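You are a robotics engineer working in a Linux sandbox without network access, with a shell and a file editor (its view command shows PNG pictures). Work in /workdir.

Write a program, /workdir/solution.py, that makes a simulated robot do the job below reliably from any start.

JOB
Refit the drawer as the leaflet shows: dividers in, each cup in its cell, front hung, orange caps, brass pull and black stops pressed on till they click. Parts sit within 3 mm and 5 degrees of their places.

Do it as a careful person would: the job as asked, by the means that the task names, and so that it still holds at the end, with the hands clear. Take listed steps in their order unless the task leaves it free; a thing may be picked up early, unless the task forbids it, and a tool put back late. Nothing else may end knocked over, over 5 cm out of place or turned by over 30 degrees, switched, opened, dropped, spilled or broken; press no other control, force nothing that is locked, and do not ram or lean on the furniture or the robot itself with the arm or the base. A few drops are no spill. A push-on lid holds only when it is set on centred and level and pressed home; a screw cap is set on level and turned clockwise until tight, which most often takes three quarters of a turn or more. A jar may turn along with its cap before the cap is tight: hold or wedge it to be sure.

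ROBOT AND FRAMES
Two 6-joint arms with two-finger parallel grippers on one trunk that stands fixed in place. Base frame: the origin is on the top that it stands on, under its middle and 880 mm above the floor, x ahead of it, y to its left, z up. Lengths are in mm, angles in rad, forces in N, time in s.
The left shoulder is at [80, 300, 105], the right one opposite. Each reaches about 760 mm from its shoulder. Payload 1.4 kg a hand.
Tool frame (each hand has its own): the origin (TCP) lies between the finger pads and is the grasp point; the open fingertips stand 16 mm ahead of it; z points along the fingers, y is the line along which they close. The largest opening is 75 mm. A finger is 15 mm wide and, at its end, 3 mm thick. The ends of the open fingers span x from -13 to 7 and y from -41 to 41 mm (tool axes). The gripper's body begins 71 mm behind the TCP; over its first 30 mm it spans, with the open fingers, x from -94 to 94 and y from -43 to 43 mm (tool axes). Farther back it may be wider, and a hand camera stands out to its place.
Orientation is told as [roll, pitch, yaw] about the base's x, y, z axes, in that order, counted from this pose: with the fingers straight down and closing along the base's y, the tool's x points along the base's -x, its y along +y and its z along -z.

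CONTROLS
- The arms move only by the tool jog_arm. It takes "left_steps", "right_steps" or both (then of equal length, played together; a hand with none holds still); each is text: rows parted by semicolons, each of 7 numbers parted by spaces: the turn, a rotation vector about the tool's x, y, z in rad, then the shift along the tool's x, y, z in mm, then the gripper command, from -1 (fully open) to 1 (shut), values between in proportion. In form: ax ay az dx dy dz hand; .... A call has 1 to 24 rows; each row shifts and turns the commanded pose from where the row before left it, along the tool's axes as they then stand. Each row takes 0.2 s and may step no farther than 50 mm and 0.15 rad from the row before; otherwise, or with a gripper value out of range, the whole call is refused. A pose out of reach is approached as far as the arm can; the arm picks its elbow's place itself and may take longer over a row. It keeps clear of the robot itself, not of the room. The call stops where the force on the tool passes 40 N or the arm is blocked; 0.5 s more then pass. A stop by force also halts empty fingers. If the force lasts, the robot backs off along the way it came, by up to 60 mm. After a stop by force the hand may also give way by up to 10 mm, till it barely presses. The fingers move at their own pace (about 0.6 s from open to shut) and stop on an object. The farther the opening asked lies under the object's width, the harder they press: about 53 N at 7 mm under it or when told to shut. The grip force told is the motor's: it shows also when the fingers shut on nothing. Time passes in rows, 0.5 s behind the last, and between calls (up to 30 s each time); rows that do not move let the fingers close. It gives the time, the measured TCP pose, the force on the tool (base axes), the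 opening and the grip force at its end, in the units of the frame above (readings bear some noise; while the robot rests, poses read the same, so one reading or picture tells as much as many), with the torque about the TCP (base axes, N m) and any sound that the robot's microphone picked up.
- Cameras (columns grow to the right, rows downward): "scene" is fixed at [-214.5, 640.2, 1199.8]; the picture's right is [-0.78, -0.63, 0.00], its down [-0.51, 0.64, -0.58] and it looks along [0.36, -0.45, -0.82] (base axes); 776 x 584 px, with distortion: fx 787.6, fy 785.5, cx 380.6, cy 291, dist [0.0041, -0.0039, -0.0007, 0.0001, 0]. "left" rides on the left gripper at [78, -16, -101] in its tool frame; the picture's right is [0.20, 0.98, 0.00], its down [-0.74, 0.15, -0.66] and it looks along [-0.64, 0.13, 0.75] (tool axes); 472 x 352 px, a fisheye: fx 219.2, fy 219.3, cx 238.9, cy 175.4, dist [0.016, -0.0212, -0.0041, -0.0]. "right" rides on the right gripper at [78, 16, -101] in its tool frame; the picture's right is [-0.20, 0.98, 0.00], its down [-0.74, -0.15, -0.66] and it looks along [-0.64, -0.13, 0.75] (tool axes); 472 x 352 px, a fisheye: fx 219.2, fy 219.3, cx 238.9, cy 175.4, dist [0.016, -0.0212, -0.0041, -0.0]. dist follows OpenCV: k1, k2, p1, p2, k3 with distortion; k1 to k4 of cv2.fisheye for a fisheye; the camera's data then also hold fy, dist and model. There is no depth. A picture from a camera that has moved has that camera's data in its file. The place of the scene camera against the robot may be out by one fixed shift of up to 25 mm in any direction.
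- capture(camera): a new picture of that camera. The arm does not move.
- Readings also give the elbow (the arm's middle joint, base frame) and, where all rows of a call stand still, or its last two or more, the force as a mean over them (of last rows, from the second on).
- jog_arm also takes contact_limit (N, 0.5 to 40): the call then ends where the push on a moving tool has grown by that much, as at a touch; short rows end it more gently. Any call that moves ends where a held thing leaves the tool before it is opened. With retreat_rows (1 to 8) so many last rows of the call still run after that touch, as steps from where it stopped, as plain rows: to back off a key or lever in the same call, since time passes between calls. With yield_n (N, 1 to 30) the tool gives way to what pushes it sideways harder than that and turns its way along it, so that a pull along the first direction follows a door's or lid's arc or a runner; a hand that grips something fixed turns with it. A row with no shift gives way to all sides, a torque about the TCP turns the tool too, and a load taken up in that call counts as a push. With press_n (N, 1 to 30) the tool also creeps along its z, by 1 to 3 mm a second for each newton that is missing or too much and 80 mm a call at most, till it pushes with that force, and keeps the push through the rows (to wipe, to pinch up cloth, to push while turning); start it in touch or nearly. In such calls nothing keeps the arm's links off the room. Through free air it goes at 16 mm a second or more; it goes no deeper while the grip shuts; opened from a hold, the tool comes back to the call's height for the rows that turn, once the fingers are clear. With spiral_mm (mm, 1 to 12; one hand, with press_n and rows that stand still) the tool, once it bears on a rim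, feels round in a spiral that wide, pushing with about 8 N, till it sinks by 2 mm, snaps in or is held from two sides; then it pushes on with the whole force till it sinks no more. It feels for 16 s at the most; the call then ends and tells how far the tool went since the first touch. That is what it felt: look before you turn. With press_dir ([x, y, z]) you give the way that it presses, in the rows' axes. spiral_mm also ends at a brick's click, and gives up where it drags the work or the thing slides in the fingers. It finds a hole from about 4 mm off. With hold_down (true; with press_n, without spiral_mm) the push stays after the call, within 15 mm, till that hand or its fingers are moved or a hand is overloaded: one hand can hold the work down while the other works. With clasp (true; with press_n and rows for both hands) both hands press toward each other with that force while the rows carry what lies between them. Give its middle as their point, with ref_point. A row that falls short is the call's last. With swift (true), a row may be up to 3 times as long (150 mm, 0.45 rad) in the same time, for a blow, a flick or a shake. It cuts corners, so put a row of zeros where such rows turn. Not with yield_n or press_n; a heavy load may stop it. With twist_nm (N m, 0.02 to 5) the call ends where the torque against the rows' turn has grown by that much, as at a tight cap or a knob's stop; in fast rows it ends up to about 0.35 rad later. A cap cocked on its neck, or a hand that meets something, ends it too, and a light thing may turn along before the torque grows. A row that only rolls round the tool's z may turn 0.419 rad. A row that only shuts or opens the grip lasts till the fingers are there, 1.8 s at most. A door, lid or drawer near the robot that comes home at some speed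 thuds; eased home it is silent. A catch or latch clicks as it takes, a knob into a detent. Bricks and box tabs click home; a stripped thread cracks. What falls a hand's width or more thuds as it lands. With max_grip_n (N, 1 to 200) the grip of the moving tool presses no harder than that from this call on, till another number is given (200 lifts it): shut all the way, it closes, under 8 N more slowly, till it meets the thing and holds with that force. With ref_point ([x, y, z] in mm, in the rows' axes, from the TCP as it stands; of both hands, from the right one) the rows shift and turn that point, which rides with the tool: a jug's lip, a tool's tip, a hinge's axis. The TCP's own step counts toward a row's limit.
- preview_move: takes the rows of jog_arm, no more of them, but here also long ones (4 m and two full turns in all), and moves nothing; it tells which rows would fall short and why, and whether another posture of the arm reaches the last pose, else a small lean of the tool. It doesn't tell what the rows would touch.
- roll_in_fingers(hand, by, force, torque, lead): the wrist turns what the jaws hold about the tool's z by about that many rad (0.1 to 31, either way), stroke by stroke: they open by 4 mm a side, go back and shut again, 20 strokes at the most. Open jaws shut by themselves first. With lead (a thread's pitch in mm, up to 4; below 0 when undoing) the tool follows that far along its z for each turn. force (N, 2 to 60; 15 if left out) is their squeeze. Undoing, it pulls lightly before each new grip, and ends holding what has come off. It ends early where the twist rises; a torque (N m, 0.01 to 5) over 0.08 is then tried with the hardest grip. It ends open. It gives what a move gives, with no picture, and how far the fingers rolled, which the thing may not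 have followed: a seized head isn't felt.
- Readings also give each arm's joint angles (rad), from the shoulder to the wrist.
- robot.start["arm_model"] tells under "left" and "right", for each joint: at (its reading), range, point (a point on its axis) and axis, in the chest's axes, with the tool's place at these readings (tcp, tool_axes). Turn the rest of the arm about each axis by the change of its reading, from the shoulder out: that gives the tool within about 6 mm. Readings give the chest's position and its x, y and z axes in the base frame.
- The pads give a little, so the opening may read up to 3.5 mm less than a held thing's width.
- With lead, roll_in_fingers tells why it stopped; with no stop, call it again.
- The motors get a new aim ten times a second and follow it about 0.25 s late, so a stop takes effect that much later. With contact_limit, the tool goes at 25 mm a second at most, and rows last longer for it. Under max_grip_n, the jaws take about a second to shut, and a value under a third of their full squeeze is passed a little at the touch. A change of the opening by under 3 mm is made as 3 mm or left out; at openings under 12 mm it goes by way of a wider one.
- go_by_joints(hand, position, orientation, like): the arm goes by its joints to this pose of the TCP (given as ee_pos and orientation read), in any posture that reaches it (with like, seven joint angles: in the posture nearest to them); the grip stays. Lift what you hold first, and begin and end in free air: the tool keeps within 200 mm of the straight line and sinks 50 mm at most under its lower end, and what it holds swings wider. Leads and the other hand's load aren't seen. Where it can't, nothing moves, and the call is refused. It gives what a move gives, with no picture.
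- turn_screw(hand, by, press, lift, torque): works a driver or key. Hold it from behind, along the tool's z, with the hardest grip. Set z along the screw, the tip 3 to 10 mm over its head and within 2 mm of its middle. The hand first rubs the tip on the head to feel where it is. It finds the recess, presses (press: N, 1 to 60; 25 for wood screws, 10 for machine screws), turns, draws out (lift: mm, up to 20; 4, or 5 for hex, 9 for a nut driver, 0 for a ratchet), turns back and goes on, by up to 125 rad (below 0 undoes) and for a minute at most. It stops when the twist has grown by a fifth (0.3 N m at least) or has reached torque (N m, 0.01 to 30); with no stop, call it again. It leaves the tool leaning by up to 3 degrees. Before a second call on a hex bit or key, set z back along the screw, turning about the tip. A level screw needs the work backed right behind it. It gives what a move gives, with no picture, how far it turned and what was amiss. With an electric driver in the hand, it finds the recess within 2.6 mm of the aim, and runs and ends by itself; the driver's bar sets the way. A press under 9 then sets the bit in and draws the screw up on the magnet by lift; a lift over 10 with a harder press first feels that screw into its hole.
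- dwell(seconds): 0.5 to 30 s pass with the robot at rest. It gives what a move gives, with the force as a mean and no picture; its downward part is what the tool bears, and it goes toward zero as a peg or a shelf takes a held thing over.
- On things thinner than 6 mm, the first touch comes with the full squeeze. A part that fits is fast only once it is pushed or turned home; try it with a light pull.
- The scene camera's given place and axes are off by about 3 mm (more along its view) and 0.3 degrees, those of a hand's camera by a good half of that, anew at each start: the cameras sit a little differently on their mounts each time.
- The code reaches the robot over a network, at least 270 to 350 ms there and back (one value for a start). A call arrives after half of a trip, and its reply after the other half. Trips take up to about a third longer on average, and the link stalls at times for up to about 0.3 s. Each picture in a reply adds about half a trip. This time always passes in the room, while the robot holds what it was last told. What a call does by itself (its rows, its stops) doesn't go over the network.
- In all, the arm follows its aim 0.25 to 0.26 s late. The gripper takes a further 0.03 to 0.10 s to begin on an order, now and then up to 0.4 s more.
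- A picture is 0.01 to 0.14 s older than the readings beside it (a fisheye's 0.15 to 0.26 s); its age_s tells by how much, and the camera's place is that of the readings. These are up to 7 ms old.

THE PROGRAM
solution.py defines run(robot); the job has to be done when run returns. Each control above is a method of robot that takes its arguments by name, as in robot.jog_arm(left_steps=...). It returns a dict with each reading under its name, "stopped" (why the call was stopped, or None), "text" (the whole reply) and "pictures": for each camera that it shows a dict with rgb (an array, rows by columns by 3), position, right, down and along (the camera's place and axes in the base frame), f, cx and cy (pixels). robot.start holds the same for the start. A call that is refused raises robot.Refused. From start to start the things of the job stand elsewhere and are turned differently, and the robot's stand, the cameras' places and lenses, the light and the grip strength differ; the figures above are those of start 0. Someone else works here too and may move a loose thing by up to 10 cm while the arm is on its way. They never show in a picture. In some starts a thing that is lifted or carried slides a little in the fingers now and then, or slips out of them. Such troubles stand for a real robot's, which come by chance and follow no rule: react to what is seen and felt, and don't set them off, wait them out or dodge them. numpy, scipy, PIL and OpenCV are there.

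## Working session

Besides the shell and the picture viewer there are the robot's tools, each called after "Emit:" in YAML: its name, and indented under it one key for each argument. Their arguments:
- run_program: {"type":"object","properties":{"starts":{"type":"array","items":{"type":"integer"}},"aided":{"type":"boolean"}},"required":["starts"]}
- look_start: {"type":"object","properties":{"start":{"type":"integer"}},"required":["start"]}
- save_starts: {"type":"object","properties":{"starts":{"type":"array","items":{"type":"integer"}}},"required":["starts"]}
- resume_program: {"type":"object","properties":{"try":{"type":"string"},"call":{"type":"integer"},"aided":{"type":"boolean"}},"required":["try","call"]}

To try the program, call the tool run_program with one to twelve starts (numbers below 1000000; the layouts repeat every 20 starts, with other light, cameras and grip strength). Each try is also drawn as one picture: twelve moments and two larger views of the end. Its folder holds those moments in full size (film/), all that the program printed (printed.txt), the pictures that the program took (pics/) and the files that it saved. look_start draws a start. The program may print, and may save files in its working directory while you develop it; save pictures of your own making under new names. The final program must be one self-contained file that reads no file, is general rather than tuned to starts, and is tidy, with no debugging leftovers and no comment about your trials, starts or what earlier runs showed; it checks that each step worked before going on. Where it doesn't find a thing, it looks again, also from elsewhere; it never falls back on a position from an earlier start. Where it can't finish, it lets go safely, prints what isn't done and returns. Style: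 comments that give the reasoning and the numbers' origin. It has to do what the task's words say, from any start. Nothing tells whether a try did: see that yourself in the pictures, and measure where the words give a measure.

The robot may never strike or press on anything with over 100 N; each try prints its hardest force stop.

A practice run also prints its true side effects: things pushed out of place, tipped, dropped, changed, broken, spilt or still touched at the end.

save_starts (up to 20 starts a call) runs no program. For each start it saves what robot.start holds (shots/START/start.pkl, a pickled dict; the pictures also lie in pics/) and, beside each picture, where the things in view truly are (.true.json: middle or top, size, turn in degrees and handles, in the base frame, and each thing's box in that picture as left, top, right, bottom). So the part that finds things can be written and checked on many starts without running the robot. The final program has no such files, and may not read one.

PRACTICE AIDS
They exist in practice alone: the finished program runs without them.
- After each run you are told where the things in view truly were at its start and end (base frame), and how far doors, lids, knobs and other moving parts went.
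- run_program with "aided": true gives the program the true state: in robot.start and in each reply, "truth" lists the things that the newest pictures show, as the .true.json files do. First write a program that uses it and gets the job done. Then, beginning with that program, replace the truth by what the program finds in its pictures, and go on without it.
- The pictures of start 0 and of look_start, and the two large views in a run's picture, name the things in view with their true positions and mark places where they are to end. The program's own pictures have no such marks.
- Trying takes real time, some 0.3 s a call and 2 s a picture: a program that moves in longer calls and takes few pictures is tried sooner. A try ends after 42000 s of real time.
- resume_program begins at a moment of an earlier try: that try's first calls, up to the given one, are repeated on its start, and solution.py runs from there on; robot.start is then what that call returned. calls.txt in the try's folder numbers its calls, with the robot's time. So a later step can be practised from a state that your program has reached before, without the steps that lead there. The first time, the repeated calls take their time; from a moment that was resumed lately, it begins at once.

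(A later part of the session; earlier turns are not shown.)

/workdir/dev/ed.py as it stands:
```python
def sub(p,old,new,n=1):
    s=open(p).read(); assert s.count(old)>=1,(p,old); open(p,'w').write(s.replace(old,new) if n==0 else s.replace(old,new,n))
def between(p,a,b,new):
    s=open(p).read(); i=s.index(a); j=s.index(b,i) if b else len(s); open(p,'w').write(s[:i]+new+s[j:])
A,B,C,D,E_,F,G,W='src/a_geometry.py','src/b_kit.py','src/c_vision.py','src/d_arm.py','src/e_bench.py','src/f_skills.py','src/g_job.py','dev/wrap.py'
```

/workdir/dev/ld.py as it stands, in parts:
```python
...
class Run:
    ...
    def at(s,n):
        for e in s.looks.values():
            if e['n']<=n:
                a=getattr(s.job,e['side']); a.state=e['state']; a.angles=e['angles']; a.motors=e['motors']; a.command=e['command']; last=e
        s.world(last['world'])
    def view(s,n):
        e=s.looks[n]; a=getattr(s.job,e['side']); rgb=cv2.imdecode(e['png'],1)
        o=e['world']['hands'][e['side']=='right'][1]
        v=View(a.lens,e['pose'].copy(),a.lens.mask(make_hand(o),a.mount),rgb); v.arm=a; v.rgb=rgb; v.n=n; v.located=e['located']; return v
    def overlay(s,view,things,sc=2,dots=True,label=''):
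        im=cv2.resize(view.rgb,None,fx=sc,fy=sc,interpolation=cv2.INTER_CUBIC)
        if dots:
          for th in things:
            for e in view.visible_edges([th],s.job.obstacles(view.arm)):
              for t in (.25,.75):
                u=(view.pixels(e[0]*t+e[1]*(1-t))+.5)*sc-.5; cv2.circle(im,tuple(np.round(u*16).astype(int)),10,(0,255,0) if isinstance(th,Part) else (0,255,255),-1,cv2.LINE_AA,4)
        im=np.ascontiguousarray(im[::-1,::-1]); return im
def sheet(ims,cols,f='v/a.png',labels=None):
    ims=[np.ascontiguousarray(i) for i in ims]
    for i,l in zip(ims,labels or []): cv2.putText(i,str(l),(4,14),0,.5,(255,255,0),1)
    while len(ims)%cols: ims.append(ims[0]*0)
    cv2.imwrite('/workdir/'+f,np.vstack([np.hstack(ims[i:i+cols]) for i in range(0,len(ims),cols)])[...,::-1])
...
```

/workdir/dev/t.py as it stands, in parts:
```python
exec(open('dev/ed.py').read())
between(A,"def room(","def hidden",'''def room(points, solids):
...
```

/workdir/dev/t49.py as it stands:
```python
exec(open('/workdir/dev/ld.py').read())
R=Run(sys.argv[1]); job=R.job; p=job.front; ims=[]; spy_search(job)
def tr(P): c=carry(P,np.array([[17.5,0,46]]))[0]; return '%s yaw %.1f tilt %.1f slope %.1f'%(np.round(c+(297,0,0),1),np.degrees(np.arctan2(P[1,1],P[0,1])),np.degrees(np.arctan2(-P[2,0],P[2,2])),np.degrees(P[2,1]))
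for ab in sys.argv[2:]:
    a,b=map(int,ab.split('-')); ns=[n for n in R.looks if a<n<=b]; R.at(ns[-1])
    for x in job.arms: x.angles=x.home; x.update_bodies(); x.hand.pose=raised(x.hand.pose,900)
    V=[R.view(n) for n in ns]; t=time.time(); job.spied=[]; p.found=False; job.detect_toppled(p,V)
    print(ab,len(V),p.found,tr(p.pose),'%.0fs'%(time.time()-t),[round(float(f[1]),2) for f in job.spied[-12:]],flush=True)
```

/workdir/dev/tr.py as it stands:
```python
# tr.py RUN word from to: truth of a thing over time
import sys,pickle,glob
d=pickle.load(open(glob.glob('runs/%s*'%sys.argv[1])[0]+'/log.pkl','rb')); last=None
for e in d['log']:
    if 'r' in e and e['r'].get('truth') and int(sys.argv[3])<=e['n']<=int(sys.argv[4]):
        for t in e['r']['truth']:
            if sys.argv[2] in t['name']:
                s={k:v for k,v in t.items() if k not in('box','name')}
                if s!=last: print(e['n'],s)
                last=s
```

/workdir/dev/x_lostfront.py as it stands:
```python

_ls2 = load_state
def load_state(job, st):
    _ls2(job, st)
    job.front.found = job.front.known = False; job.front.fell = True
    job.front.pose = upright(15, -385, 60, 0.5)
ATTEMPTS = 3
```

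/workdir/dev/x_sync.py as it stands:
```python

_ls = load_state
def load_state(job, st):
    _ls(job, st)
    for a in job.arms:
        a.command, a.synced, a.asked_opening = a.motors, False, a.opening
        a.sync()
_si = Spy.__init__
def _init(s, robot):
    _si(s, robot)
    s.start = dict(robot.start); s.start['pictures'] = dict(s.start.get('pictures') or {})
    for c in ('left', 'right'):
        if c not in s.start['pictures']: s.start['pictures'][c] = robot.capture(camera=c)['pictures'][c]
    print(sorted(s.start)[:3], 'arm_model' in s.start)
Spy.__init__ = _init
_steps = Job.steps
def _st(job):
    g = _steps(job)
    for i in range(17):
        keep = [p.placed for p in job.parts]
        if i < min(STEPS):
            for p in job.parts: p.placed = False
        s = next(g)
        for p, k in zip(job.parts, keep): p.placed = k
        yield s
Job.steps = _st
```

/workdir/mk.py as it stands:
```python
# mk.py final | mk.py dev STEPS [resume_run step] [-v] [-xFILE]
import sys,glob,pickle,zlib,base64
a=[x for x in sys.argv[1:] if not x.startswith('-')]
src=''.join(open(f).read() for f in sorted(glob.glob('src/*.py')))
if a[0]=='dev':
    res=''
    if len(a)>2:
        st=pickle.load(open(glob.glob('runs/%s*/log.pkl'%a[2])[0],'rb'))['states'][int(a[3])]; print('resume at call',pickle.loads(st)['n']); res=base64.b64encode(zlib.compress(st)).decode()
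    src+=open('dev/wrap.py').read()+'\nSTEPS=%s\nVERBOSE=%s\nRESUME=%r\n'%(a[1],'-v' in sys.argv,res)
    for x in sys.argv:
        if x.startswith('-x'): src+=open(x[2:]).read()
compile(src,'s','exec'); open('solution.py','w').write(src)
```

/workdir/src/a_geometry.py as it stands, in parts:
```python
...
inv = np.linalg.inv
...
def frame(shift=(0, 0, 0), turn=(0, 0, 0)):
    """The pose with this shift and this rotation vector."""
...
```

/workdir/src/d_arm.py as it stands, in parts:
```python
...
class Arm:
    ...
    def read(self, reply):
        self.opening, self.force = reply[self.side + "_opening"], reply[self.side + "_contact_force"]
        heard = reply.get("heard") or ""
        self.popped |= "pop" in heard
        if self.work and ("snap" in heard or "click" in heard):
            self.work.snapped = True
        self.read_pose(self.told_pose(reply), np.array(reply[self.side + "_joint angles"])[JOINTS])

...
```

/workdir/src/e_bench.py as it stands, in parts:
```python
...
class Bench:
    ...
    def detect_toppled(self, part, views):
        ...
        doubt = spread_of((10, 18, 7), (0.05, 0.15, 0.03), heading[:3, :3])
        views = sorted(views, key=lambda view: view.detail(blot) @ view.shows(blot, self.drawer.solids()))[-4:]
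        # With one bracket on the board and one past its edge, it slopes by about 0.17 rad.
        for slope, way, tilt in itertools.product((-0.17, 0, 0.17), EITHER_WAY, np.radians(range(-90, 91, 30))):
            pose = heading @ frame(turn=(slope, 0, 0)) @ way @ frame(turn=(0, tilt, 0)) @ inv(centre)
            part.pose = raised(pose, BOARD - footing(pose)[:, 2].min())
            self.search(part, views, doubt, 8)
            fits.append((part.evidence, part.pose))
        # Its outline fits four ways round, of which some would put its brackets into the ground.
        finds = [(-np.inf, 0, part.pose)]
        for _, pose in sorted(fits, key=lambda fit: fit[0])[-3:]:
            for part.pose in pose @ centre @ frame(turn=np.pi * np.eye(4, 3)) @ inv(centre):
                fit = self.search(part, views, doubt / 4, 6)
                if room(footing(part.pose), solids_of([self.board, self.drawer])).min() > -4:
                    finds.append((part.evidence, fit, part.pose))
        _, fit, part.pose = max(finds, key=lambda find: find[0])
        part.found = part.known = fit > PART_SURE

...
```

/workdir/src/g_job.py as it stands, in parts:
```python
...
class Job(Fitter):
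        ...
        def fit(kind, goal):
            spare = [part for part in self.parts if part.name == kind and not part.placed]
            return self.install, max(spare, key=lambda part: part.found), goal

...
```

View /workdir/v/a.png

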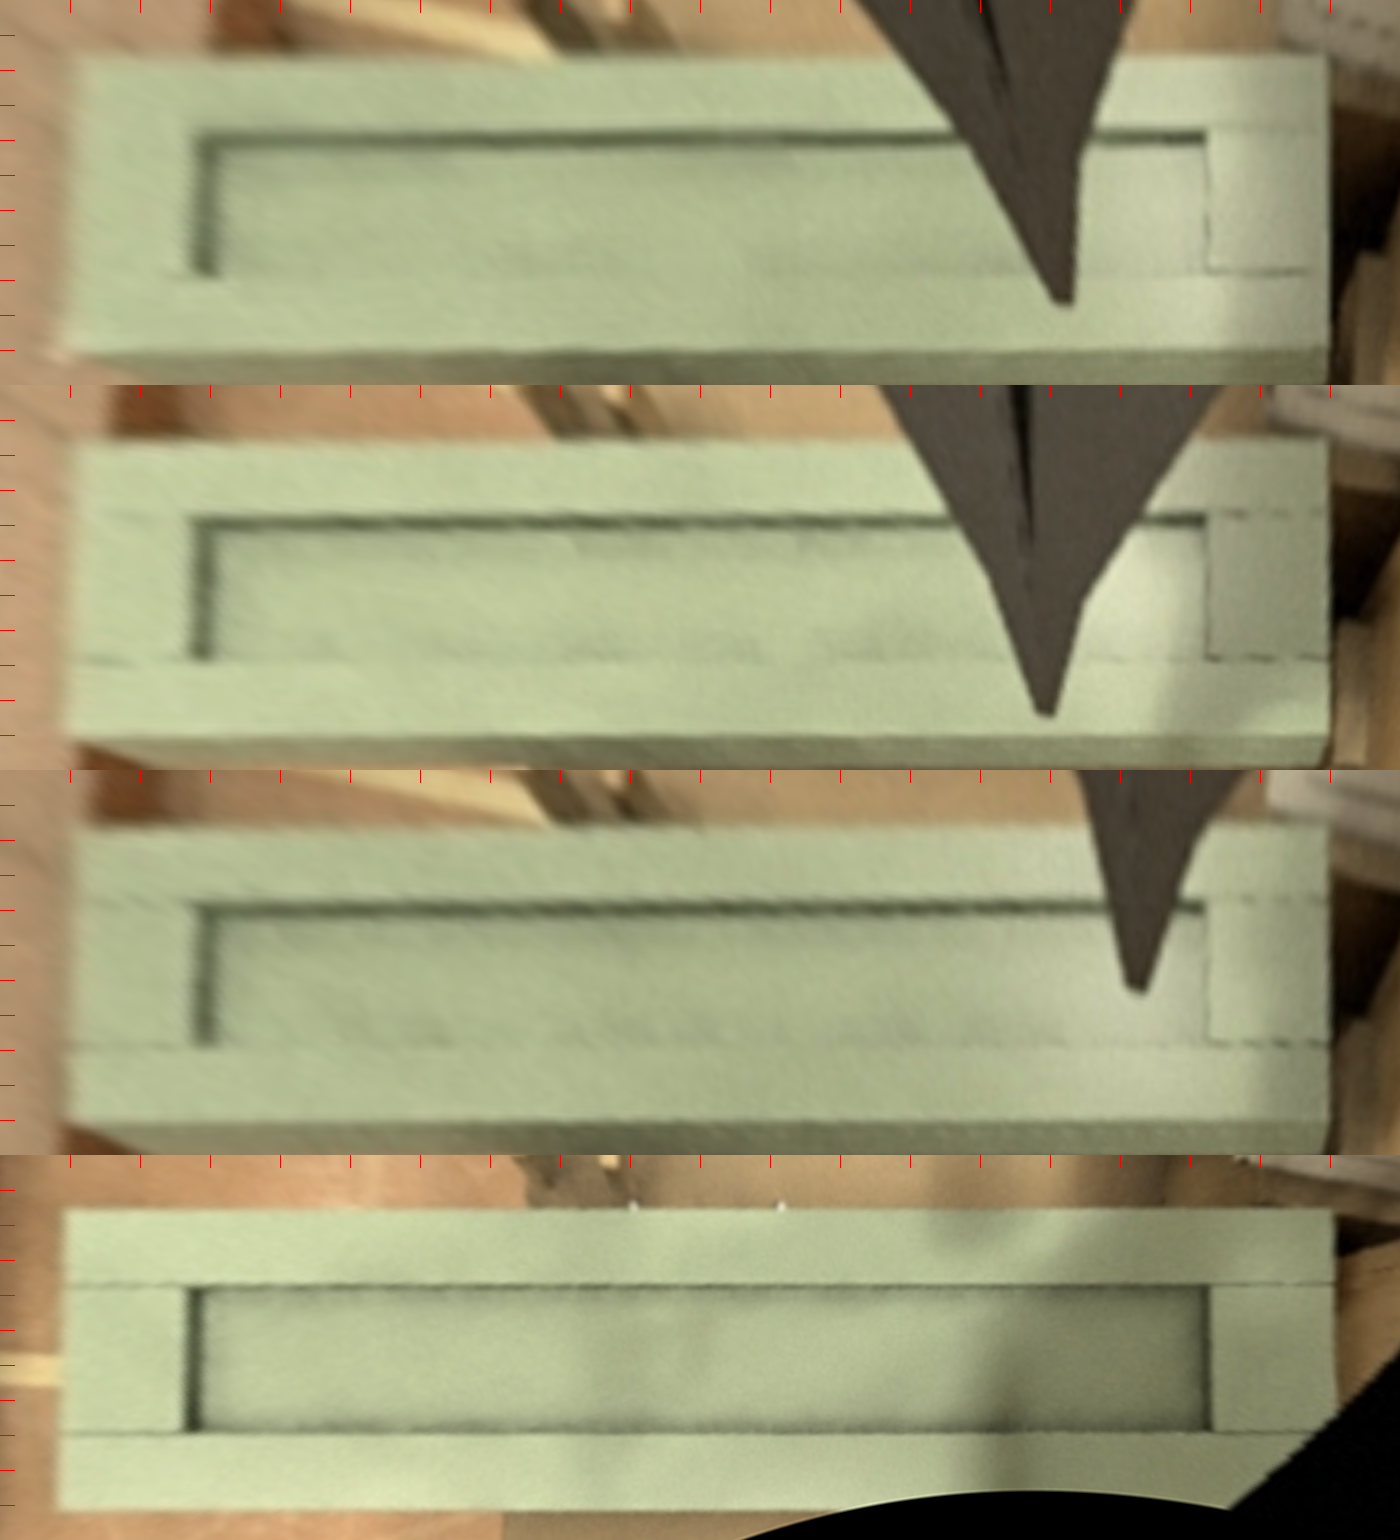

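```bash
cd /workdir; export OMP_NUM_THREADS=1; (python3 dev/t49.py 047_start147 484-496 > /tmp/a.txt 2>&1 &); python3 dev/tr.py 047_start147 front 480 515 | cut -c1-200; cat > /tmp/v147.py <<'E'
exec(open('/workdir/dev/ld.py').read())
R=Run('047_start147')
ns=[n for n in R.looks]
print(ns)
ims=[]; R.at(ns[-1]); 
for n in ns:
    ims.append(R.overlay(R.view(n),[R.job.front],2)[100:,:])
sheet(ims,2,labels=ns)
E
python3 /tmp/v147.py; python3 dev/t49.py 047_start147 484-496; sleep 3; cat /tmp/a.txt
```

```text
483 {'centre': [361.0, -366.0, 20.0], 'size': [360.0, 53.0, 92.0], 'yaw': -93.0, 'tilt': 91, 'foot_top_z': [-42.0, 82.0]}
511 {'centre': [362.0, -353.0, 21.0], 'size': [360.0, 53.0, 92.0], 'yaw': -88.0, 'tilt': 89, 'foot_top_z': [-38.0, 81.0]}
[488, 491, 494, 508]
484-496 3 True [ 362.6 -365.1   19.2] yaw 86.4 tilt 89.5 slope 10.8 83s [0.49, 0.3, 0.23, 0.43, 0.61, 0.37, 0.46, 0.65, 0.47, 0.29, 0.36, 0.51]
484-496 3 True [ 362.6 -365.1   19.2] yaw 86.4 tilt 89.5 slope 10.8 80s [0.49, 0.3, 0.23, 0.43, 0.61, 0.37, 0.46, 0.65, 0.47, 0.29, 0.36, 0.51]
```

View /workdir/v/a.png

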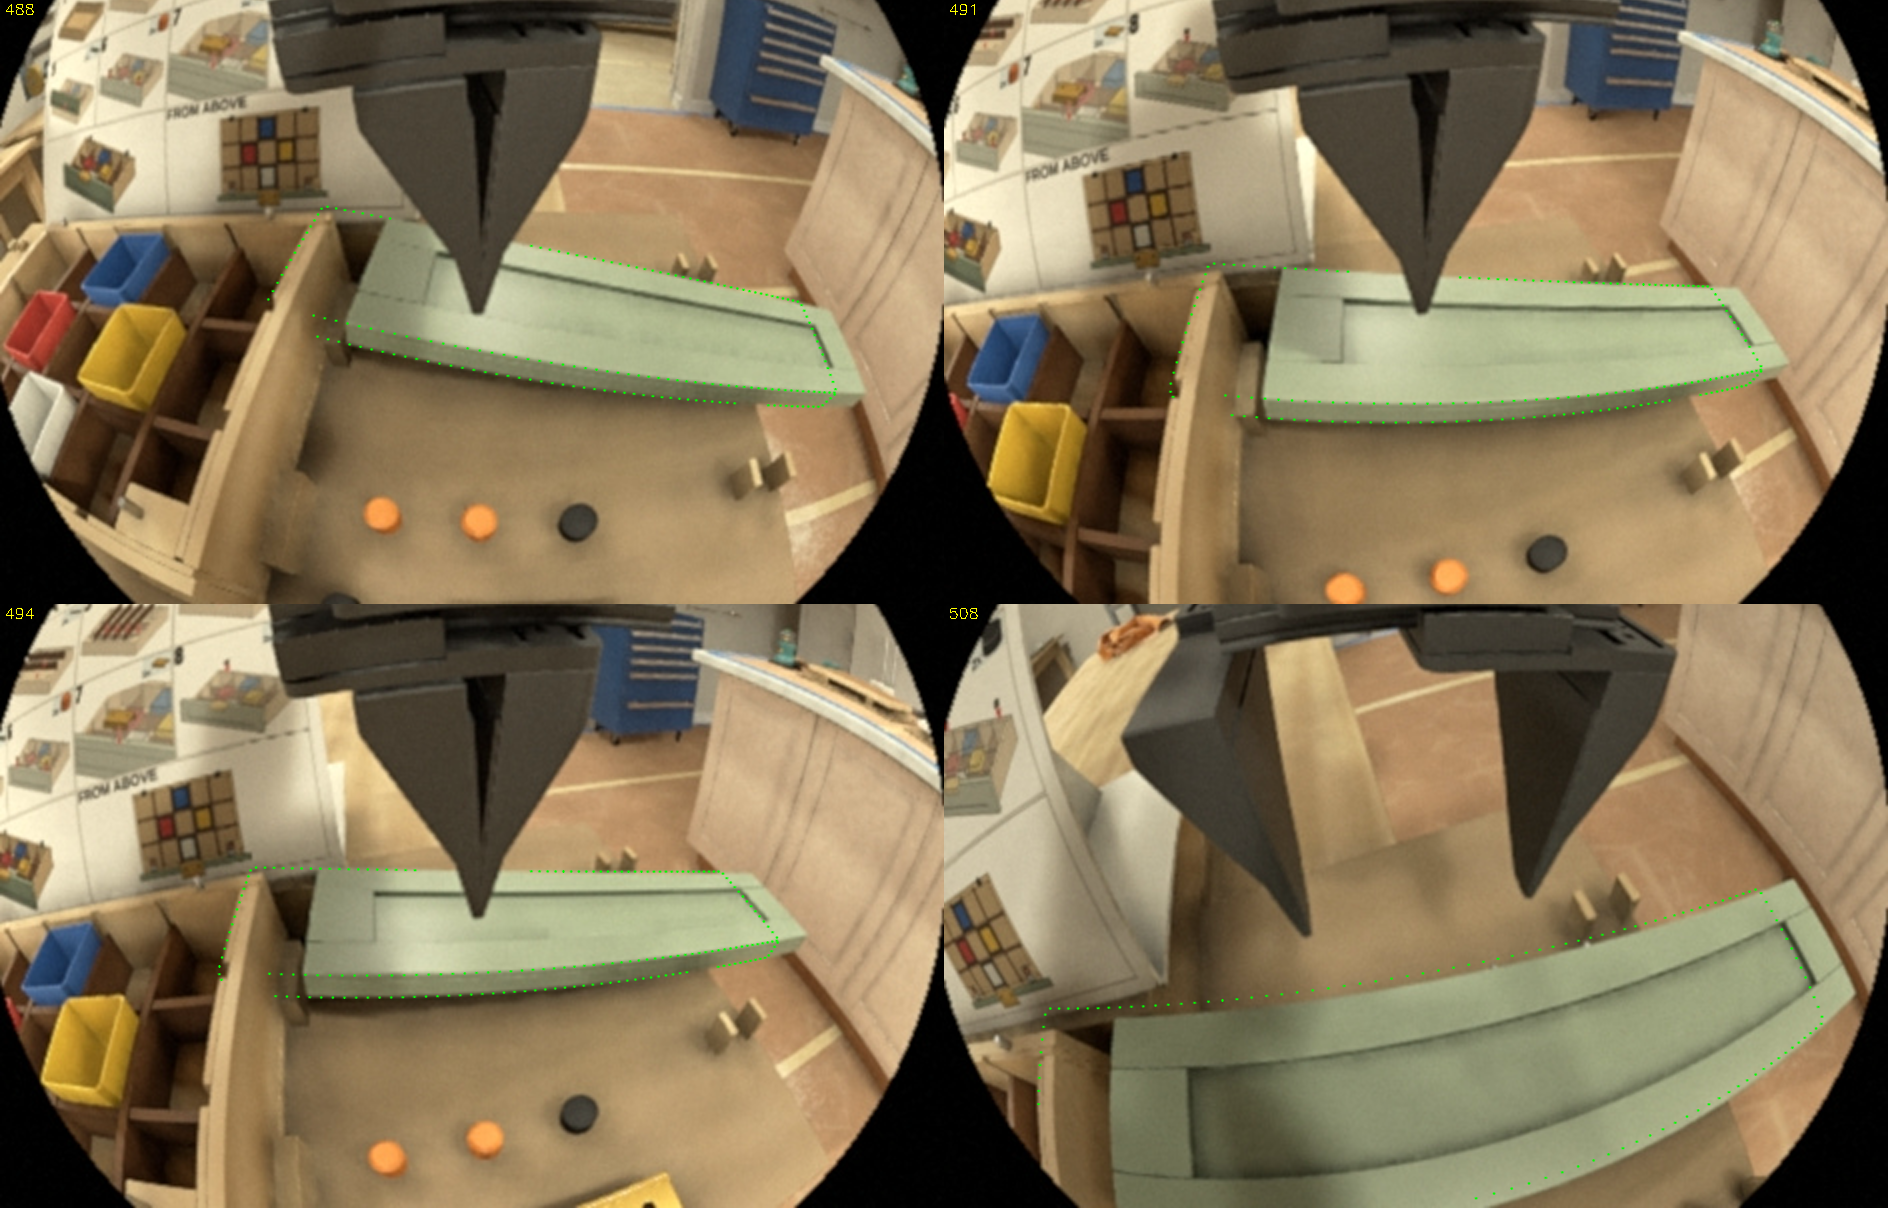

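```bash
cd /workdir; cat > /tmp/e.py <<'E'
exec(open('dev/ed.py').read())
sub(E_,'''        # Its outline fits four ways round, of which some would put its brackets into the ground.
        finds = [(-np.inf, 0, part.pose)]
        for _, pose in sorted(fits, key=lambda fit: fit[0])[-3:]:
            for part.pose in pose @ centre @ frame(turn=np.pi * np.eye(4, 3)) @ inv(centre):
''','''        # Its outline fits four ways round, of which some would put its brackets into the ground.
        # And an end may have been laid on the recess in its face, which is 35 mm short of that end.
        others = frame(np.array([(0, y, 0) for y in (-35, 0, 35)])[:, None], np.pi * np.eye(4, 3))
        finds = [(-np.inf, 0, part.pose)]
        for _, pose in sorted(fits, key=lambda fit: fit[0])[-3:]:
            for part.pose in pose @ centre @ others.reshape(-1, 4, 4) @ inv(centre):
''')
E
python3 /tmp/e.py; sed -i 's/ATTEMPTS = 3/ATTEMPTS = 5/' dev/x_lostfront.py; python3 mk.py dev '(11,)' 046_start147 11 -xdev/x_sync.py -xdev/x_lostfront.py
```

```text
resume at call 482
```

Emit:
resume_program:
  try: "046_start147"
  call: 524
  aided: true

```text
start 147: the program ran to its end; ended at 1407 s after 93 calls; force stops 0; side effects: dr front is still touched; picture: runs/048_start147/film.png
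truly, at the start (base frame, mm): long divider middle [330.0, 408.0, 34.0], turned 0.0 degrees; long divider middle [330.0, 371.0, 34.0], turned 0.0 degrees; short divider middle [285.0, 334.0, 34.0], turned 0.0 degrees; short divider middle [285.0, 297.0, 34.0], turned 0.0 degrees; short divider middle [285.0, 260.0, 34.0], turned 0.0 degrees; short divider middle [285.0, 223.0, 34.0], turned 0.0 degrees; sage drawer front panel middle [340.0, -393.0, 62.0], turned 0.0 degrees; red insert cup middle [315.0, -309.0, 42.0], turned -90.0 degrees; blue insert cup middle [315.0, -227.0, 42.0], turned -90.0 degrees; yellow insert cup middle [407.0, -244.0, 42.0], turned -90.0 degrees; white insert cup middle [407.0, -326.0, 42.0], turned -90.0 degrees; brass edge pull middle [183.0, -292.0, 30.0], turned -90.0 degrees; locking cap middle [250.0, -213.0, 24.0], turned -90.0 degrees; rubber stop middle [250.0, -306.0, 23.0], turned -90.0 degrees; locking cap middle [250.0, -259.0, 24.0], turned -90.0 degrees; rubber stop middle [198.0, -200.0, 23.0], turned -45.0 degrees
truly, at the end (base frame, mm): long divider middle [263.0, 0.0, 48.0], turned -90.0 degrees; long divider middle [331.0, 0.0, 48.0], turned -90.0 degrees; short divider middle [296.0, 90.0, 48.0], turned 0.0 degrees; short divider middle [296.0, 30.0, 48.0], turned 0.0 degrees; short divider middle [297.0, -30.0, 48.0], turned 0.0 degrees; short divider middle [296.0, -90.0, 48.0], turned 0.0 degrees; sage drawer front panel middle [401.0, -349.0, 54.0], turned -145.0 degrees; red insert cup middle [296.0, 60.0, 56.0], turned -90.0 degrees; blue insert cup middle [365.0, -1.0, 56.0], turned -90.0 degrees; yellow insert cup middle [295.0, -61.0, 56.0], turned -90.0 degrees; white insert cup middle [228.0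, -1.0, 56.0], turned -90.0 degrees; brass edge pull middle [183.0, -292.0, 30.0], turned -90.0 degrees; locking cap middle [250.0, -213.0, 24.0], turned -90.0 degrees; rubber stop middle [250.0, -306.0, 23.0], turned -90.0 degrees; locking cap middle [250.0, -259.0, 24.0], turned -90.0 degrees; rubber stop middle [198.0, -200.0, 23.0], turned -45.0 degrees
['arm_model', 'chest axes', 'chest position'] True
Setback: the right arm finds no clear way.
Setback: the right arm finds no clear way.
Setback: the fingers do not come down over the front.
Setback: the fingers do not come down over the front.
Setback: the fingers do not come down over the front.
step 11 <run_path>.Setback: one step failed 5 times
```

```bash
cd /workdir; cut -c1-200 runs/048_start147/out.txt | sed -n 11,100p | grep -v "opening\|look r \[0.[3-9]"; python3 dev/tr.py 048_start147 front 480 600 | cut -c1-200
```

```text
[496 1099s]   DETECT front None
[496 1099s]  DETECT toppled True [ 316.4 -365.3   36. ] [87.1 79.1 83.5]
[497 1099s] grip right front pick [ 409.4 -372.8   44.7] [11.   6.3 -2.4] w 48 place [ 408.1 -379.6  109.5] [  0.  -83.1 -50.8] RELAY
[497 1099s] PICK front
[499 1131s]  route r to [ 409.4 -372.8  115.8] [11.   6.3 -2.4] NONE
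[499 1131s] SETBACK the right arm finds no clear way
[500 1131s] grip right front pick [ 409.4 -372.8   44.7] [11.   6.3 -2.4] w 48 place [ 399.5 -380.8  109.5] [  0.  -83.1 -46.9] RELAY
[500 1131s] PICK front
[502 1148s]  route r to [ 409.4 -372.8  115.8] [11.   6.3 -2.4] NONE
[502 1148s] SETBACK the right arm finds no clear way
[503 1148s] grip right front pick [ 408.7 -372.8   44.7] [10.9  0.6 -3.5] w 48 place [ 405.4 -376.5  108.7] [  0.  -88.8 -53.2] RELAY
[503 1148s] PICK front
[505 1164s]  route r to [ 408.7 -372.8  115.8] [10.9  0.6 -3.5] ok
[508 1170s]  look r [0.2, 0.19, 0.21] 7 innov [ 0.09 -0.12  0.42 -1.9  -0.87  2.82]
[508 1170s]  search front 1 fit 0.59 moved [-0.28 -0.18  1.51  1.04 -4.65  1.56] at [ 316.1 -365.5   37.5] [85.8 79.  82.3]
[511 1179s]  headroom 32 -> 52
[512 1182s] SET_DOWN
[512 1182s]  headroom 0 -> 10
[513 1182s]  route r to [ 404.9 -375.9  151.6] [  0.  -88.8 -53.2] ok
[518 1204s]  look r [0.01, 0.02, 0.02] 7 innov [ 0.39  0.1  -0.57 -0.28 -0.46  0.01]
[518 1204s]  measure front 1 fit 0.48 moved [ 0.21  0.21  1.76  0.63 -4.53 -3.18] at [ 411.7 -382.7   40.2] [  0.5  -0.3 -53.4]
[519 1210s]  follow r push 0 err [  -7  -21  -16 -124   37  -43] xyz [   1.4   -5.3   28.3   10.4 -122.1  -44.5] z 40.5 Fz 8
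[519 1210s]  RELEASE
[523 1216s]  look r [0.0, 0.0, 0.0] 7 innov [ 0.12  0.02 -0.32 -0.13  0.61 -0.  ]
[523 1216s]  search front 1 fit 0.29 moved [-3.54  4.83 -0.09 -0.12  0.05 -2.47] at [ 418.9 -382.9   15.9] [ -0.   -0.  -55.9]
[524 1216s] route r to [ 300.3 -297.2  161.5] [ 0.5 -5.8 -0.3] ok
[525 1223s] FIND front
[527 1225s]  route r to [ 360.5 -272.2  174. ] [ -0.  -14.9  21.6] ok
[530 1228s]  route r to [ 355.3 -283.8  149.1] [  0.  -18.6  13.4] ok
[533 1232s]  route r to [ 339.5 -230.9  162.9] [-0.  -4.6 26.8] ok
[536 1236s]  route r to [ 300.3 -297.7  161.2] [ 0.4 -5.8 -0.5] ok
[537 1240s]   DETECT front None
[537 1240s]  DETECT toppled True [ 417.2 -379.9   34.7] [-66.7 -84.8  10.4]
[538 1240s] grip right front pick [ 365.  -300.    45.7] [  5.2  22.  125.7] w 48 place [ 437.9 -345.7  111.8] [  0.  -65.9  62. ] RELAY
[538 1240s] PICK front
[540 1272s]  route r to [ 365.  -300.   128.2] [  5.2  22.  125.7] ok
[544 1283s]  search front 1 fit 0.55 moved [-1.57 -2.85  0.31  0.66  0.32 -8.92] at [ 415.7 -382.8   35. ] [-66.3 -84.8   9.4]
[546 1291s] SETBACK the fingers do not come down over the front
[548 1294s] route r to [ 300.8 -298.4  161.8] [ 0.4 -5.9 -1. ] ok
[551 1302s] grip right front pick [ 364.6 -303.1   46.3] [  5.   16.2 124.6] w 48 place [ 429.6 -364.1  111. ] [ -0.  -71.6  58.4] RELAY
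[551 1302s] PICK front
[553 1332s]  route r to [ 364.6 -303.1  128.5] [  5.   16.2 124.6] ok
[557 1343s]  search front 1 fit 0.58 moved [ 4.8  -3.59 -0.24  3.77 -1.13 14.07] at [ 420.5 -386.4   34.8] [-64.  -84.8   8. ]
[559 1348s]  search front 1 fit 0.58 moved [-0.21  0.47 -0.5  -2.01  0.13  1.38] at [ 420.3 -385.9   34.3] [-65.3 -84.8   9.3]
[561 1356s] SETBACK the fingers do not come down over the front
[563 1359s] route r to [ 300.6 -297.7  162.1] [ 0.5 -5.8 -0.8] ok
[565 1364s] grip right front pick [ 367.  -305.8   45.1] [  5.3  27.6 126.6] w 48 place [ 427.5 -357.5  112.5] [ -0.  -60.2  58.4] RELAY
[565 1364s] PICK front
[567 1388s]  route r to [ 367.  -305.8  127.6] [  5.3  27.6 126.6] ok
[571 1398s]  search front 1 fit 0.55 moved [ 3.55 -3.56  0.39  1.64  0.39  1.25] at [ 423.8 -389.5   34.7] [-64.2 -84.8   8.3]
[573 1407s] SETBACK the fingers do not come down over the front
[573 1407s] Traceback (most recent call last):
  File "solution.py", line 2264, in run
    states[i] = pickle.dumps(save_state(job)); say('=== STEP', i, 'real %.0f' % (time.time() - t0)); job.persist(*step)
                                                                                                     ~~~~~~~~~~~^^^^^^^
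  File "solution.py", line 2036, in persist
    raise Setback("one step failed %d times" % ATTEMPTS)
<run_path>.Setback: one step failed 5 times

[573 1407s] END real 687
483 {'centre': [361.0, -366.0, 20.0], 'size': [360.0, 53.0, 92.0], 'yaw': -93.0, 'tilt': 91, 'foot_top_z': [-42.0, 82.0]}
511 {'centre': [361.0, -373.0, 19.0], 'size': [360.0, 53.0, 92.0], 'yaw': -95.0, 'tilt': 91, 'foot_top_z': [-44.0, 82.0]}
512 {'centre': [370.0, -374.0, 63.0], 'size': [360.0, 53.0, 92.0], 'yaw': -94.0, 'tilt': 81, 'foot_top_z': [-7.0, 134.0]}
513 {'centre': [371.0, -374.0, 64.0], 'size': [360.0, 53.0, 92.0], 'yaw': -94.0, 'tilt': 80, 'foot_top_z': [-7.0, 135.0]}
514 {'centre': [392.0, -425.0, 103.0], 'size': [360.0, 53.0, 92.0], 'yaw': -133.0, 'tilt': 18, 'foot_top_z': [51.0, 155.0]}
515 {'centre': [425.0, -403.0, 104.0], 'size': [360.0, 53.0, 92.0], 'yaw': -138.0, 'tilt': 8, 'foot_top_z': [54.0, 154.0]}
516 {'centre': [425.0, -403.0, 95.0], 'size': [360.0, 53.0, 92.0], 'yaw': -138.0, 'tilt': 8, 'foot_top_z': [45.0, 145.0]}
517 {'centre': [426.0, -403.0, 89.0], 'size': [360.0, 53.0, 92.0], 'yaw': -138.0, 'tilt': 8, 'foot_top_z': [35.0, 143.0]}
518 {'centre': [426.0, -403.0, 89.0], 'size': [360.0, 53.0, 92.0], 'yaw': -138.0, 'tilt': 8, 'foot_top_z': [34.0, 143.0]}
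519 {'centre': [428.0, -406.0, 89.0], 'size': [360.0, 53.0, 92.0], 'yaw': -141.0, 'tilt': 9, 'foot_top_z': [20.0, 158.0]}
521 {'centre': [428.0, -402.0, 89.0], 'size': [360.0, 53.0, 92.0], 'yaw': -141.0, 'tilt': 8, 'foot_top_z': [32.0, 146.0]}
522 {'centre': [394.0, -342.0, 54.0], 'size': [360.0, 53.0, 92.0], 'yaw': -146.0, 'tilt': 87, 'foot_top_z': [11.0, 98.0]}
545 {'centre': [398.0, -347.0, 54.0], 'size': [360.0, 53.0, 92.0], 'yaw': -145.0, 'tilt': 87, 'foot_top_z': [10.0, 98.0]}
560 {'centre': [401.0, -349.0, 54.0], 'size': [360.0, 53.0, 92.0], 'yaw': -145.0, 'tilt': 87, 'foot_top_z': [10.0, 97.0]}
```

View /workdir/runs/048_start147/film.png

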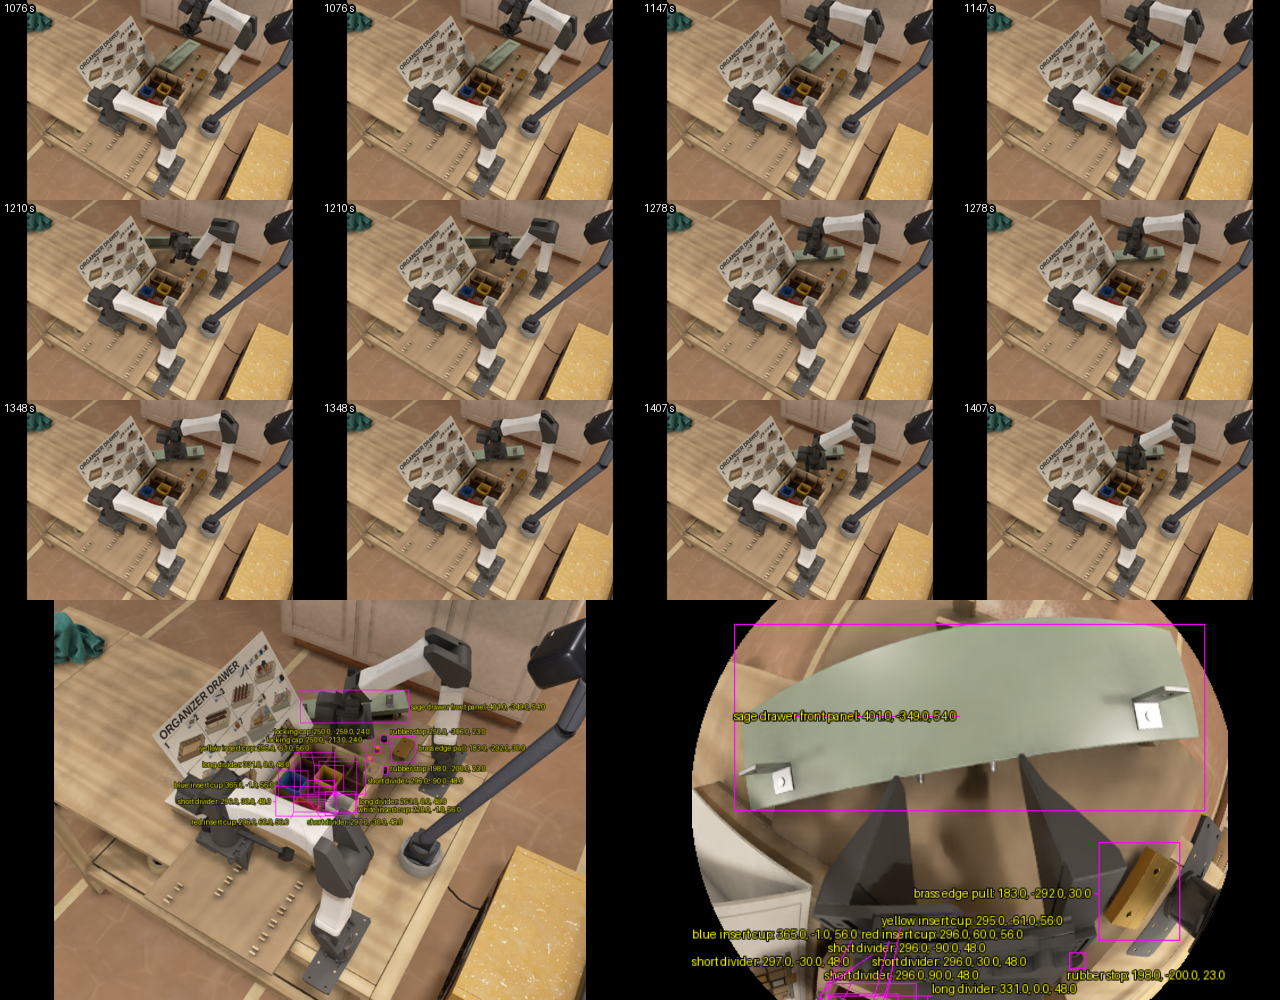

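```bash
cd /workdir; grep -h -A12 "SET_DOWN" runs/04[06]_start1*/out.txt | grep -B1 RELEASE | grep follow | sed 's/.*xyz \[ *//' | awk '{print $3}' | sort -n | tr '\n' ' '; echo; cat dev/t44.py | head -30; grep -l "left the tool\|has left the fingers" runs/0[34]*/out.txt | wc -l; ls -d runs/0[34]* | wc -l; for f in $(grep -l "left the tool\|has left the fingers" runs/03[3-5]*/out.txt runs/04[06]*/out.txt); do echo $f $(grep -A4 "left the tool\|has left the fingers" $f | grep -o "FIND.*" | tr '\n' ';') $(tail -3 $f | grep -c "Setback\|Traceback"); done; grep "follow" runs/048_start147/out.txt | cut -c1-200; sed -n '/PICK/,$p' dev/wrap.py | head -5
```

```text
3.1 3.9 4. 4.1 4.3 4.4 4.4 4.5 4.6 4.6 4.7 4.7 4.7 4.7 4.7 4.8 4.8 4.8 4.8 4.8 4.9 4.9 5. 5.1 5.1 5.1 5.1 5.1 5.2 5.2 5.3 5.3 5.3 5.4 5.4 5.4 5.4 5.5 5.5 5.5 5.5 5.6 5.6 5.6 5.6 5.6 5.6 5.6 5.6 5.6 5.7 5.7 5.7 5.8 5.9 5.9 6. 6.1 6.2 6.2 6.2 6.3 6.3 6.3 6.3 6.4 6.5 6.5 6.6 6.6 6.6 6.9 6.9 
import re,glob
for f in sorted(glob.glob('runs/02[3569]_*/out.txt')+glob.glob('runs/03[3-9]_*/out.txt')+glob.glob('runs/04*/out.txt')):
    L=open(f).read().split('\n'); g=None
    for i,l in enumerate(L):
        if '] grip ' in l: g=l
        if 'SETBACK' in l and ('held thing left' in l or 'has left the fingers' in l):
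            d=next((x for x in L[i:i+400] if 'DETECT' in x and 'None' not in x),'')
            m=re.search(r'grip (\w+) (.*?) pick (\[.*?\])',g)
            print(f[5:-8],m[1][0],m[2],'from',re.sub(r'\s+',' ',m[3]),'R' if 'RELAY' in g else 'F',re.sub(r'\s+',' ',d.split('DETECT')[-1])[:70],'FAIL' if 'Traceback' in '\n'.join(L) else '')
14
76
runs/033_start101/out.txt FIND brass pull; 0
runs/033_start105/out.txt FIND front; 0
runs/033_start112/out.txt FIND front; 0
runs/033_start127/out.txt FIND front; 1
runs/035_start122/out.txt FIND orange cap; 1
runs/035_start126/out.txt FIND white cup; 0
runs/035_start130/out.txt FIND long divider; 0
runs/035_start131/out.txt FIND black stop; 0
runs/035_start132/out.txt FIND brass pull; 1
runs/040_start144/out.txt FIND blue cup;FIND front; 1
runs/046_start147/out.txt FIND front; 1
[519 1210s]  follow r push 0 err [  -7  -21  -16 -124   37  -43] xyz [   1.4   -5.3   28.3   10.4 -122.1  -44.5] z 40.5 Fz 8
```

```bash
cd /workdir; python3 dev/t44.py | cut -c1-170; cat > /tmp/v147.py <<'E'
exec(open('/workdir/dev/ld.py').read())
R=Run('048_start147')
ns=[544,557,571]
ims=[]
for n in ns:
    R.at(n+1); ims.append(R.overlay(R.view(n),[R.job.front],2)[100:,:])
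for e in R.log:
    if e['k']=='jog_arm' and e['n'] in (545,546,560,561,572,573): print(e['n'],e['r']['right_ee_pos'],e['r']['right_contact_force'])
sheet(ims,2,labels=ns)
E
python3 /tmp/v147.py
```

```text
025_start69 r yellow cup from [ 401.9 -244.3 73.1] F  yellow cup [ 401.6 -243.9 17.2] [ 0.6 0.1 -0.3] FAIL
026_start78 r front from [ 339.3 -411.3 94.8] R  front [ 335.1 -411.3 16.9] [ 0.1 -0.1 89.8] FAIL
026_start78 r front from [ 349. -369.6 94. ] F  front [419.4 35.9 -0. ] [ -0. -0. 179.7] FAIL
026_start78 l front from [185.5 -38.3 93.4] F  front [342.5 63.5 15.9] [ 0. 0. -0.7] FAIL
026_start85 r front from [ 340.2 -411.3 93.4] R  front [418.3 -43.2 0. ] [ 0.3 -0.2 179.6] FAIL
029_start94 r front from [ 339.7 -410.9 94.3] R  front [ 336.5 -411.4 16.4] [-0.1 0.2 89.9] 
029_start96 r white cup from [ 403.7 -326.1 72.8] F  white cup [252.2 126.8 29.9] [0. 0. 0.4] FAIL
033_start101 r brass pull from [ 186.5 -293.1 39.3] F  brass pull [ 192.7 -284.2 21.9] [ 0. -0.1 0.2] 
033_start105 r front from [ 360.4 -383.9 94.5] F  front [ 356.2 -382.4 16.3] [-0.1 -0.1 -8.1] 
033_start112 r front from [ 324.4 -375. 137.6] F  front [ 350.9 -346.9 16.7] [ 0.2 0. 10. ] 
033_start127 r front from [ 340. -410.4 94.4] R  front [159.2 -82.1 16.1] [ -0.2 -0.2 180. ] FAIL
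035_start122 r orange cap from [ 249.9 -259. 36.6] R  orange cap [ 278. -176. 16.] [0. 0. 0.] FAIL
035_start126 r white cup from [ 403.5 -326.9 72.9] F  white cup [ 402. -326.6 16.1] [-0. -0.4 -0.4] 
035_start130 l long divider from [328.9 370.4 43.1] F  long divider [328.6 371.2 15.5] [ 0.1 -0. -0. ] 
035_start131 l black stop from [ 77.2 111.3 19.4] F  black stop [ 64.4 -162.6 -0. ] [ 0. 0. -0.] 
035_start132 r brass pull from [ 300.7 -296.7 33.4] F  brass pull [ 425.1 -239.1 15.6] [ -0.1 -0.2 -12.9] FAIL
040_start144 r blue cup from [ 310.5 -227. 72.1] F  blue cup [ 315. -226.5 16.3] [ 0.1 -0.3 -0.2] FAIL
040_start144 r front from [ 340.2 -411.5 94.3] R  FAIL
042_start144 r front from [ 340.9 -339.2 82.1] R  toppled True [ 300. -410. 31.4] [ 7.8 56.4 65.2] FAIL
042_start144 r front from [ 342.5 -348.7 89.6] R  FAIL
043_start144 r front from [ 341.1 -339. 84.3] R  toppled True [ 299.3 -403.7 24. ] [ 1.5 42.4 65.1] FAIL
046_start147 r front from [ 340.8 -375.4 94.5] F  toppled False [ 401.6 -324.4 50.5] [-105.5 88. 65.3] FAIL
545 [371.4, -304.0, 58.2] [-2.8, 2.7, 8.2]
546 [371.6, -303.9, 58.9] [-2.6, 1.1, 5.1]
560 [373.1, -307.5, 58.5] [-2.0, 5.5, 12.6]
561 [372.8, -307.3, 59.0] [-2.8, 1.8, 5.2]
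572 [371.3, -307.2, 57.4] [-6.1, 5.5, 12.0]
573 [371.3, -306.9, 57.9] [-3.4, 1.6, 5.5]
```

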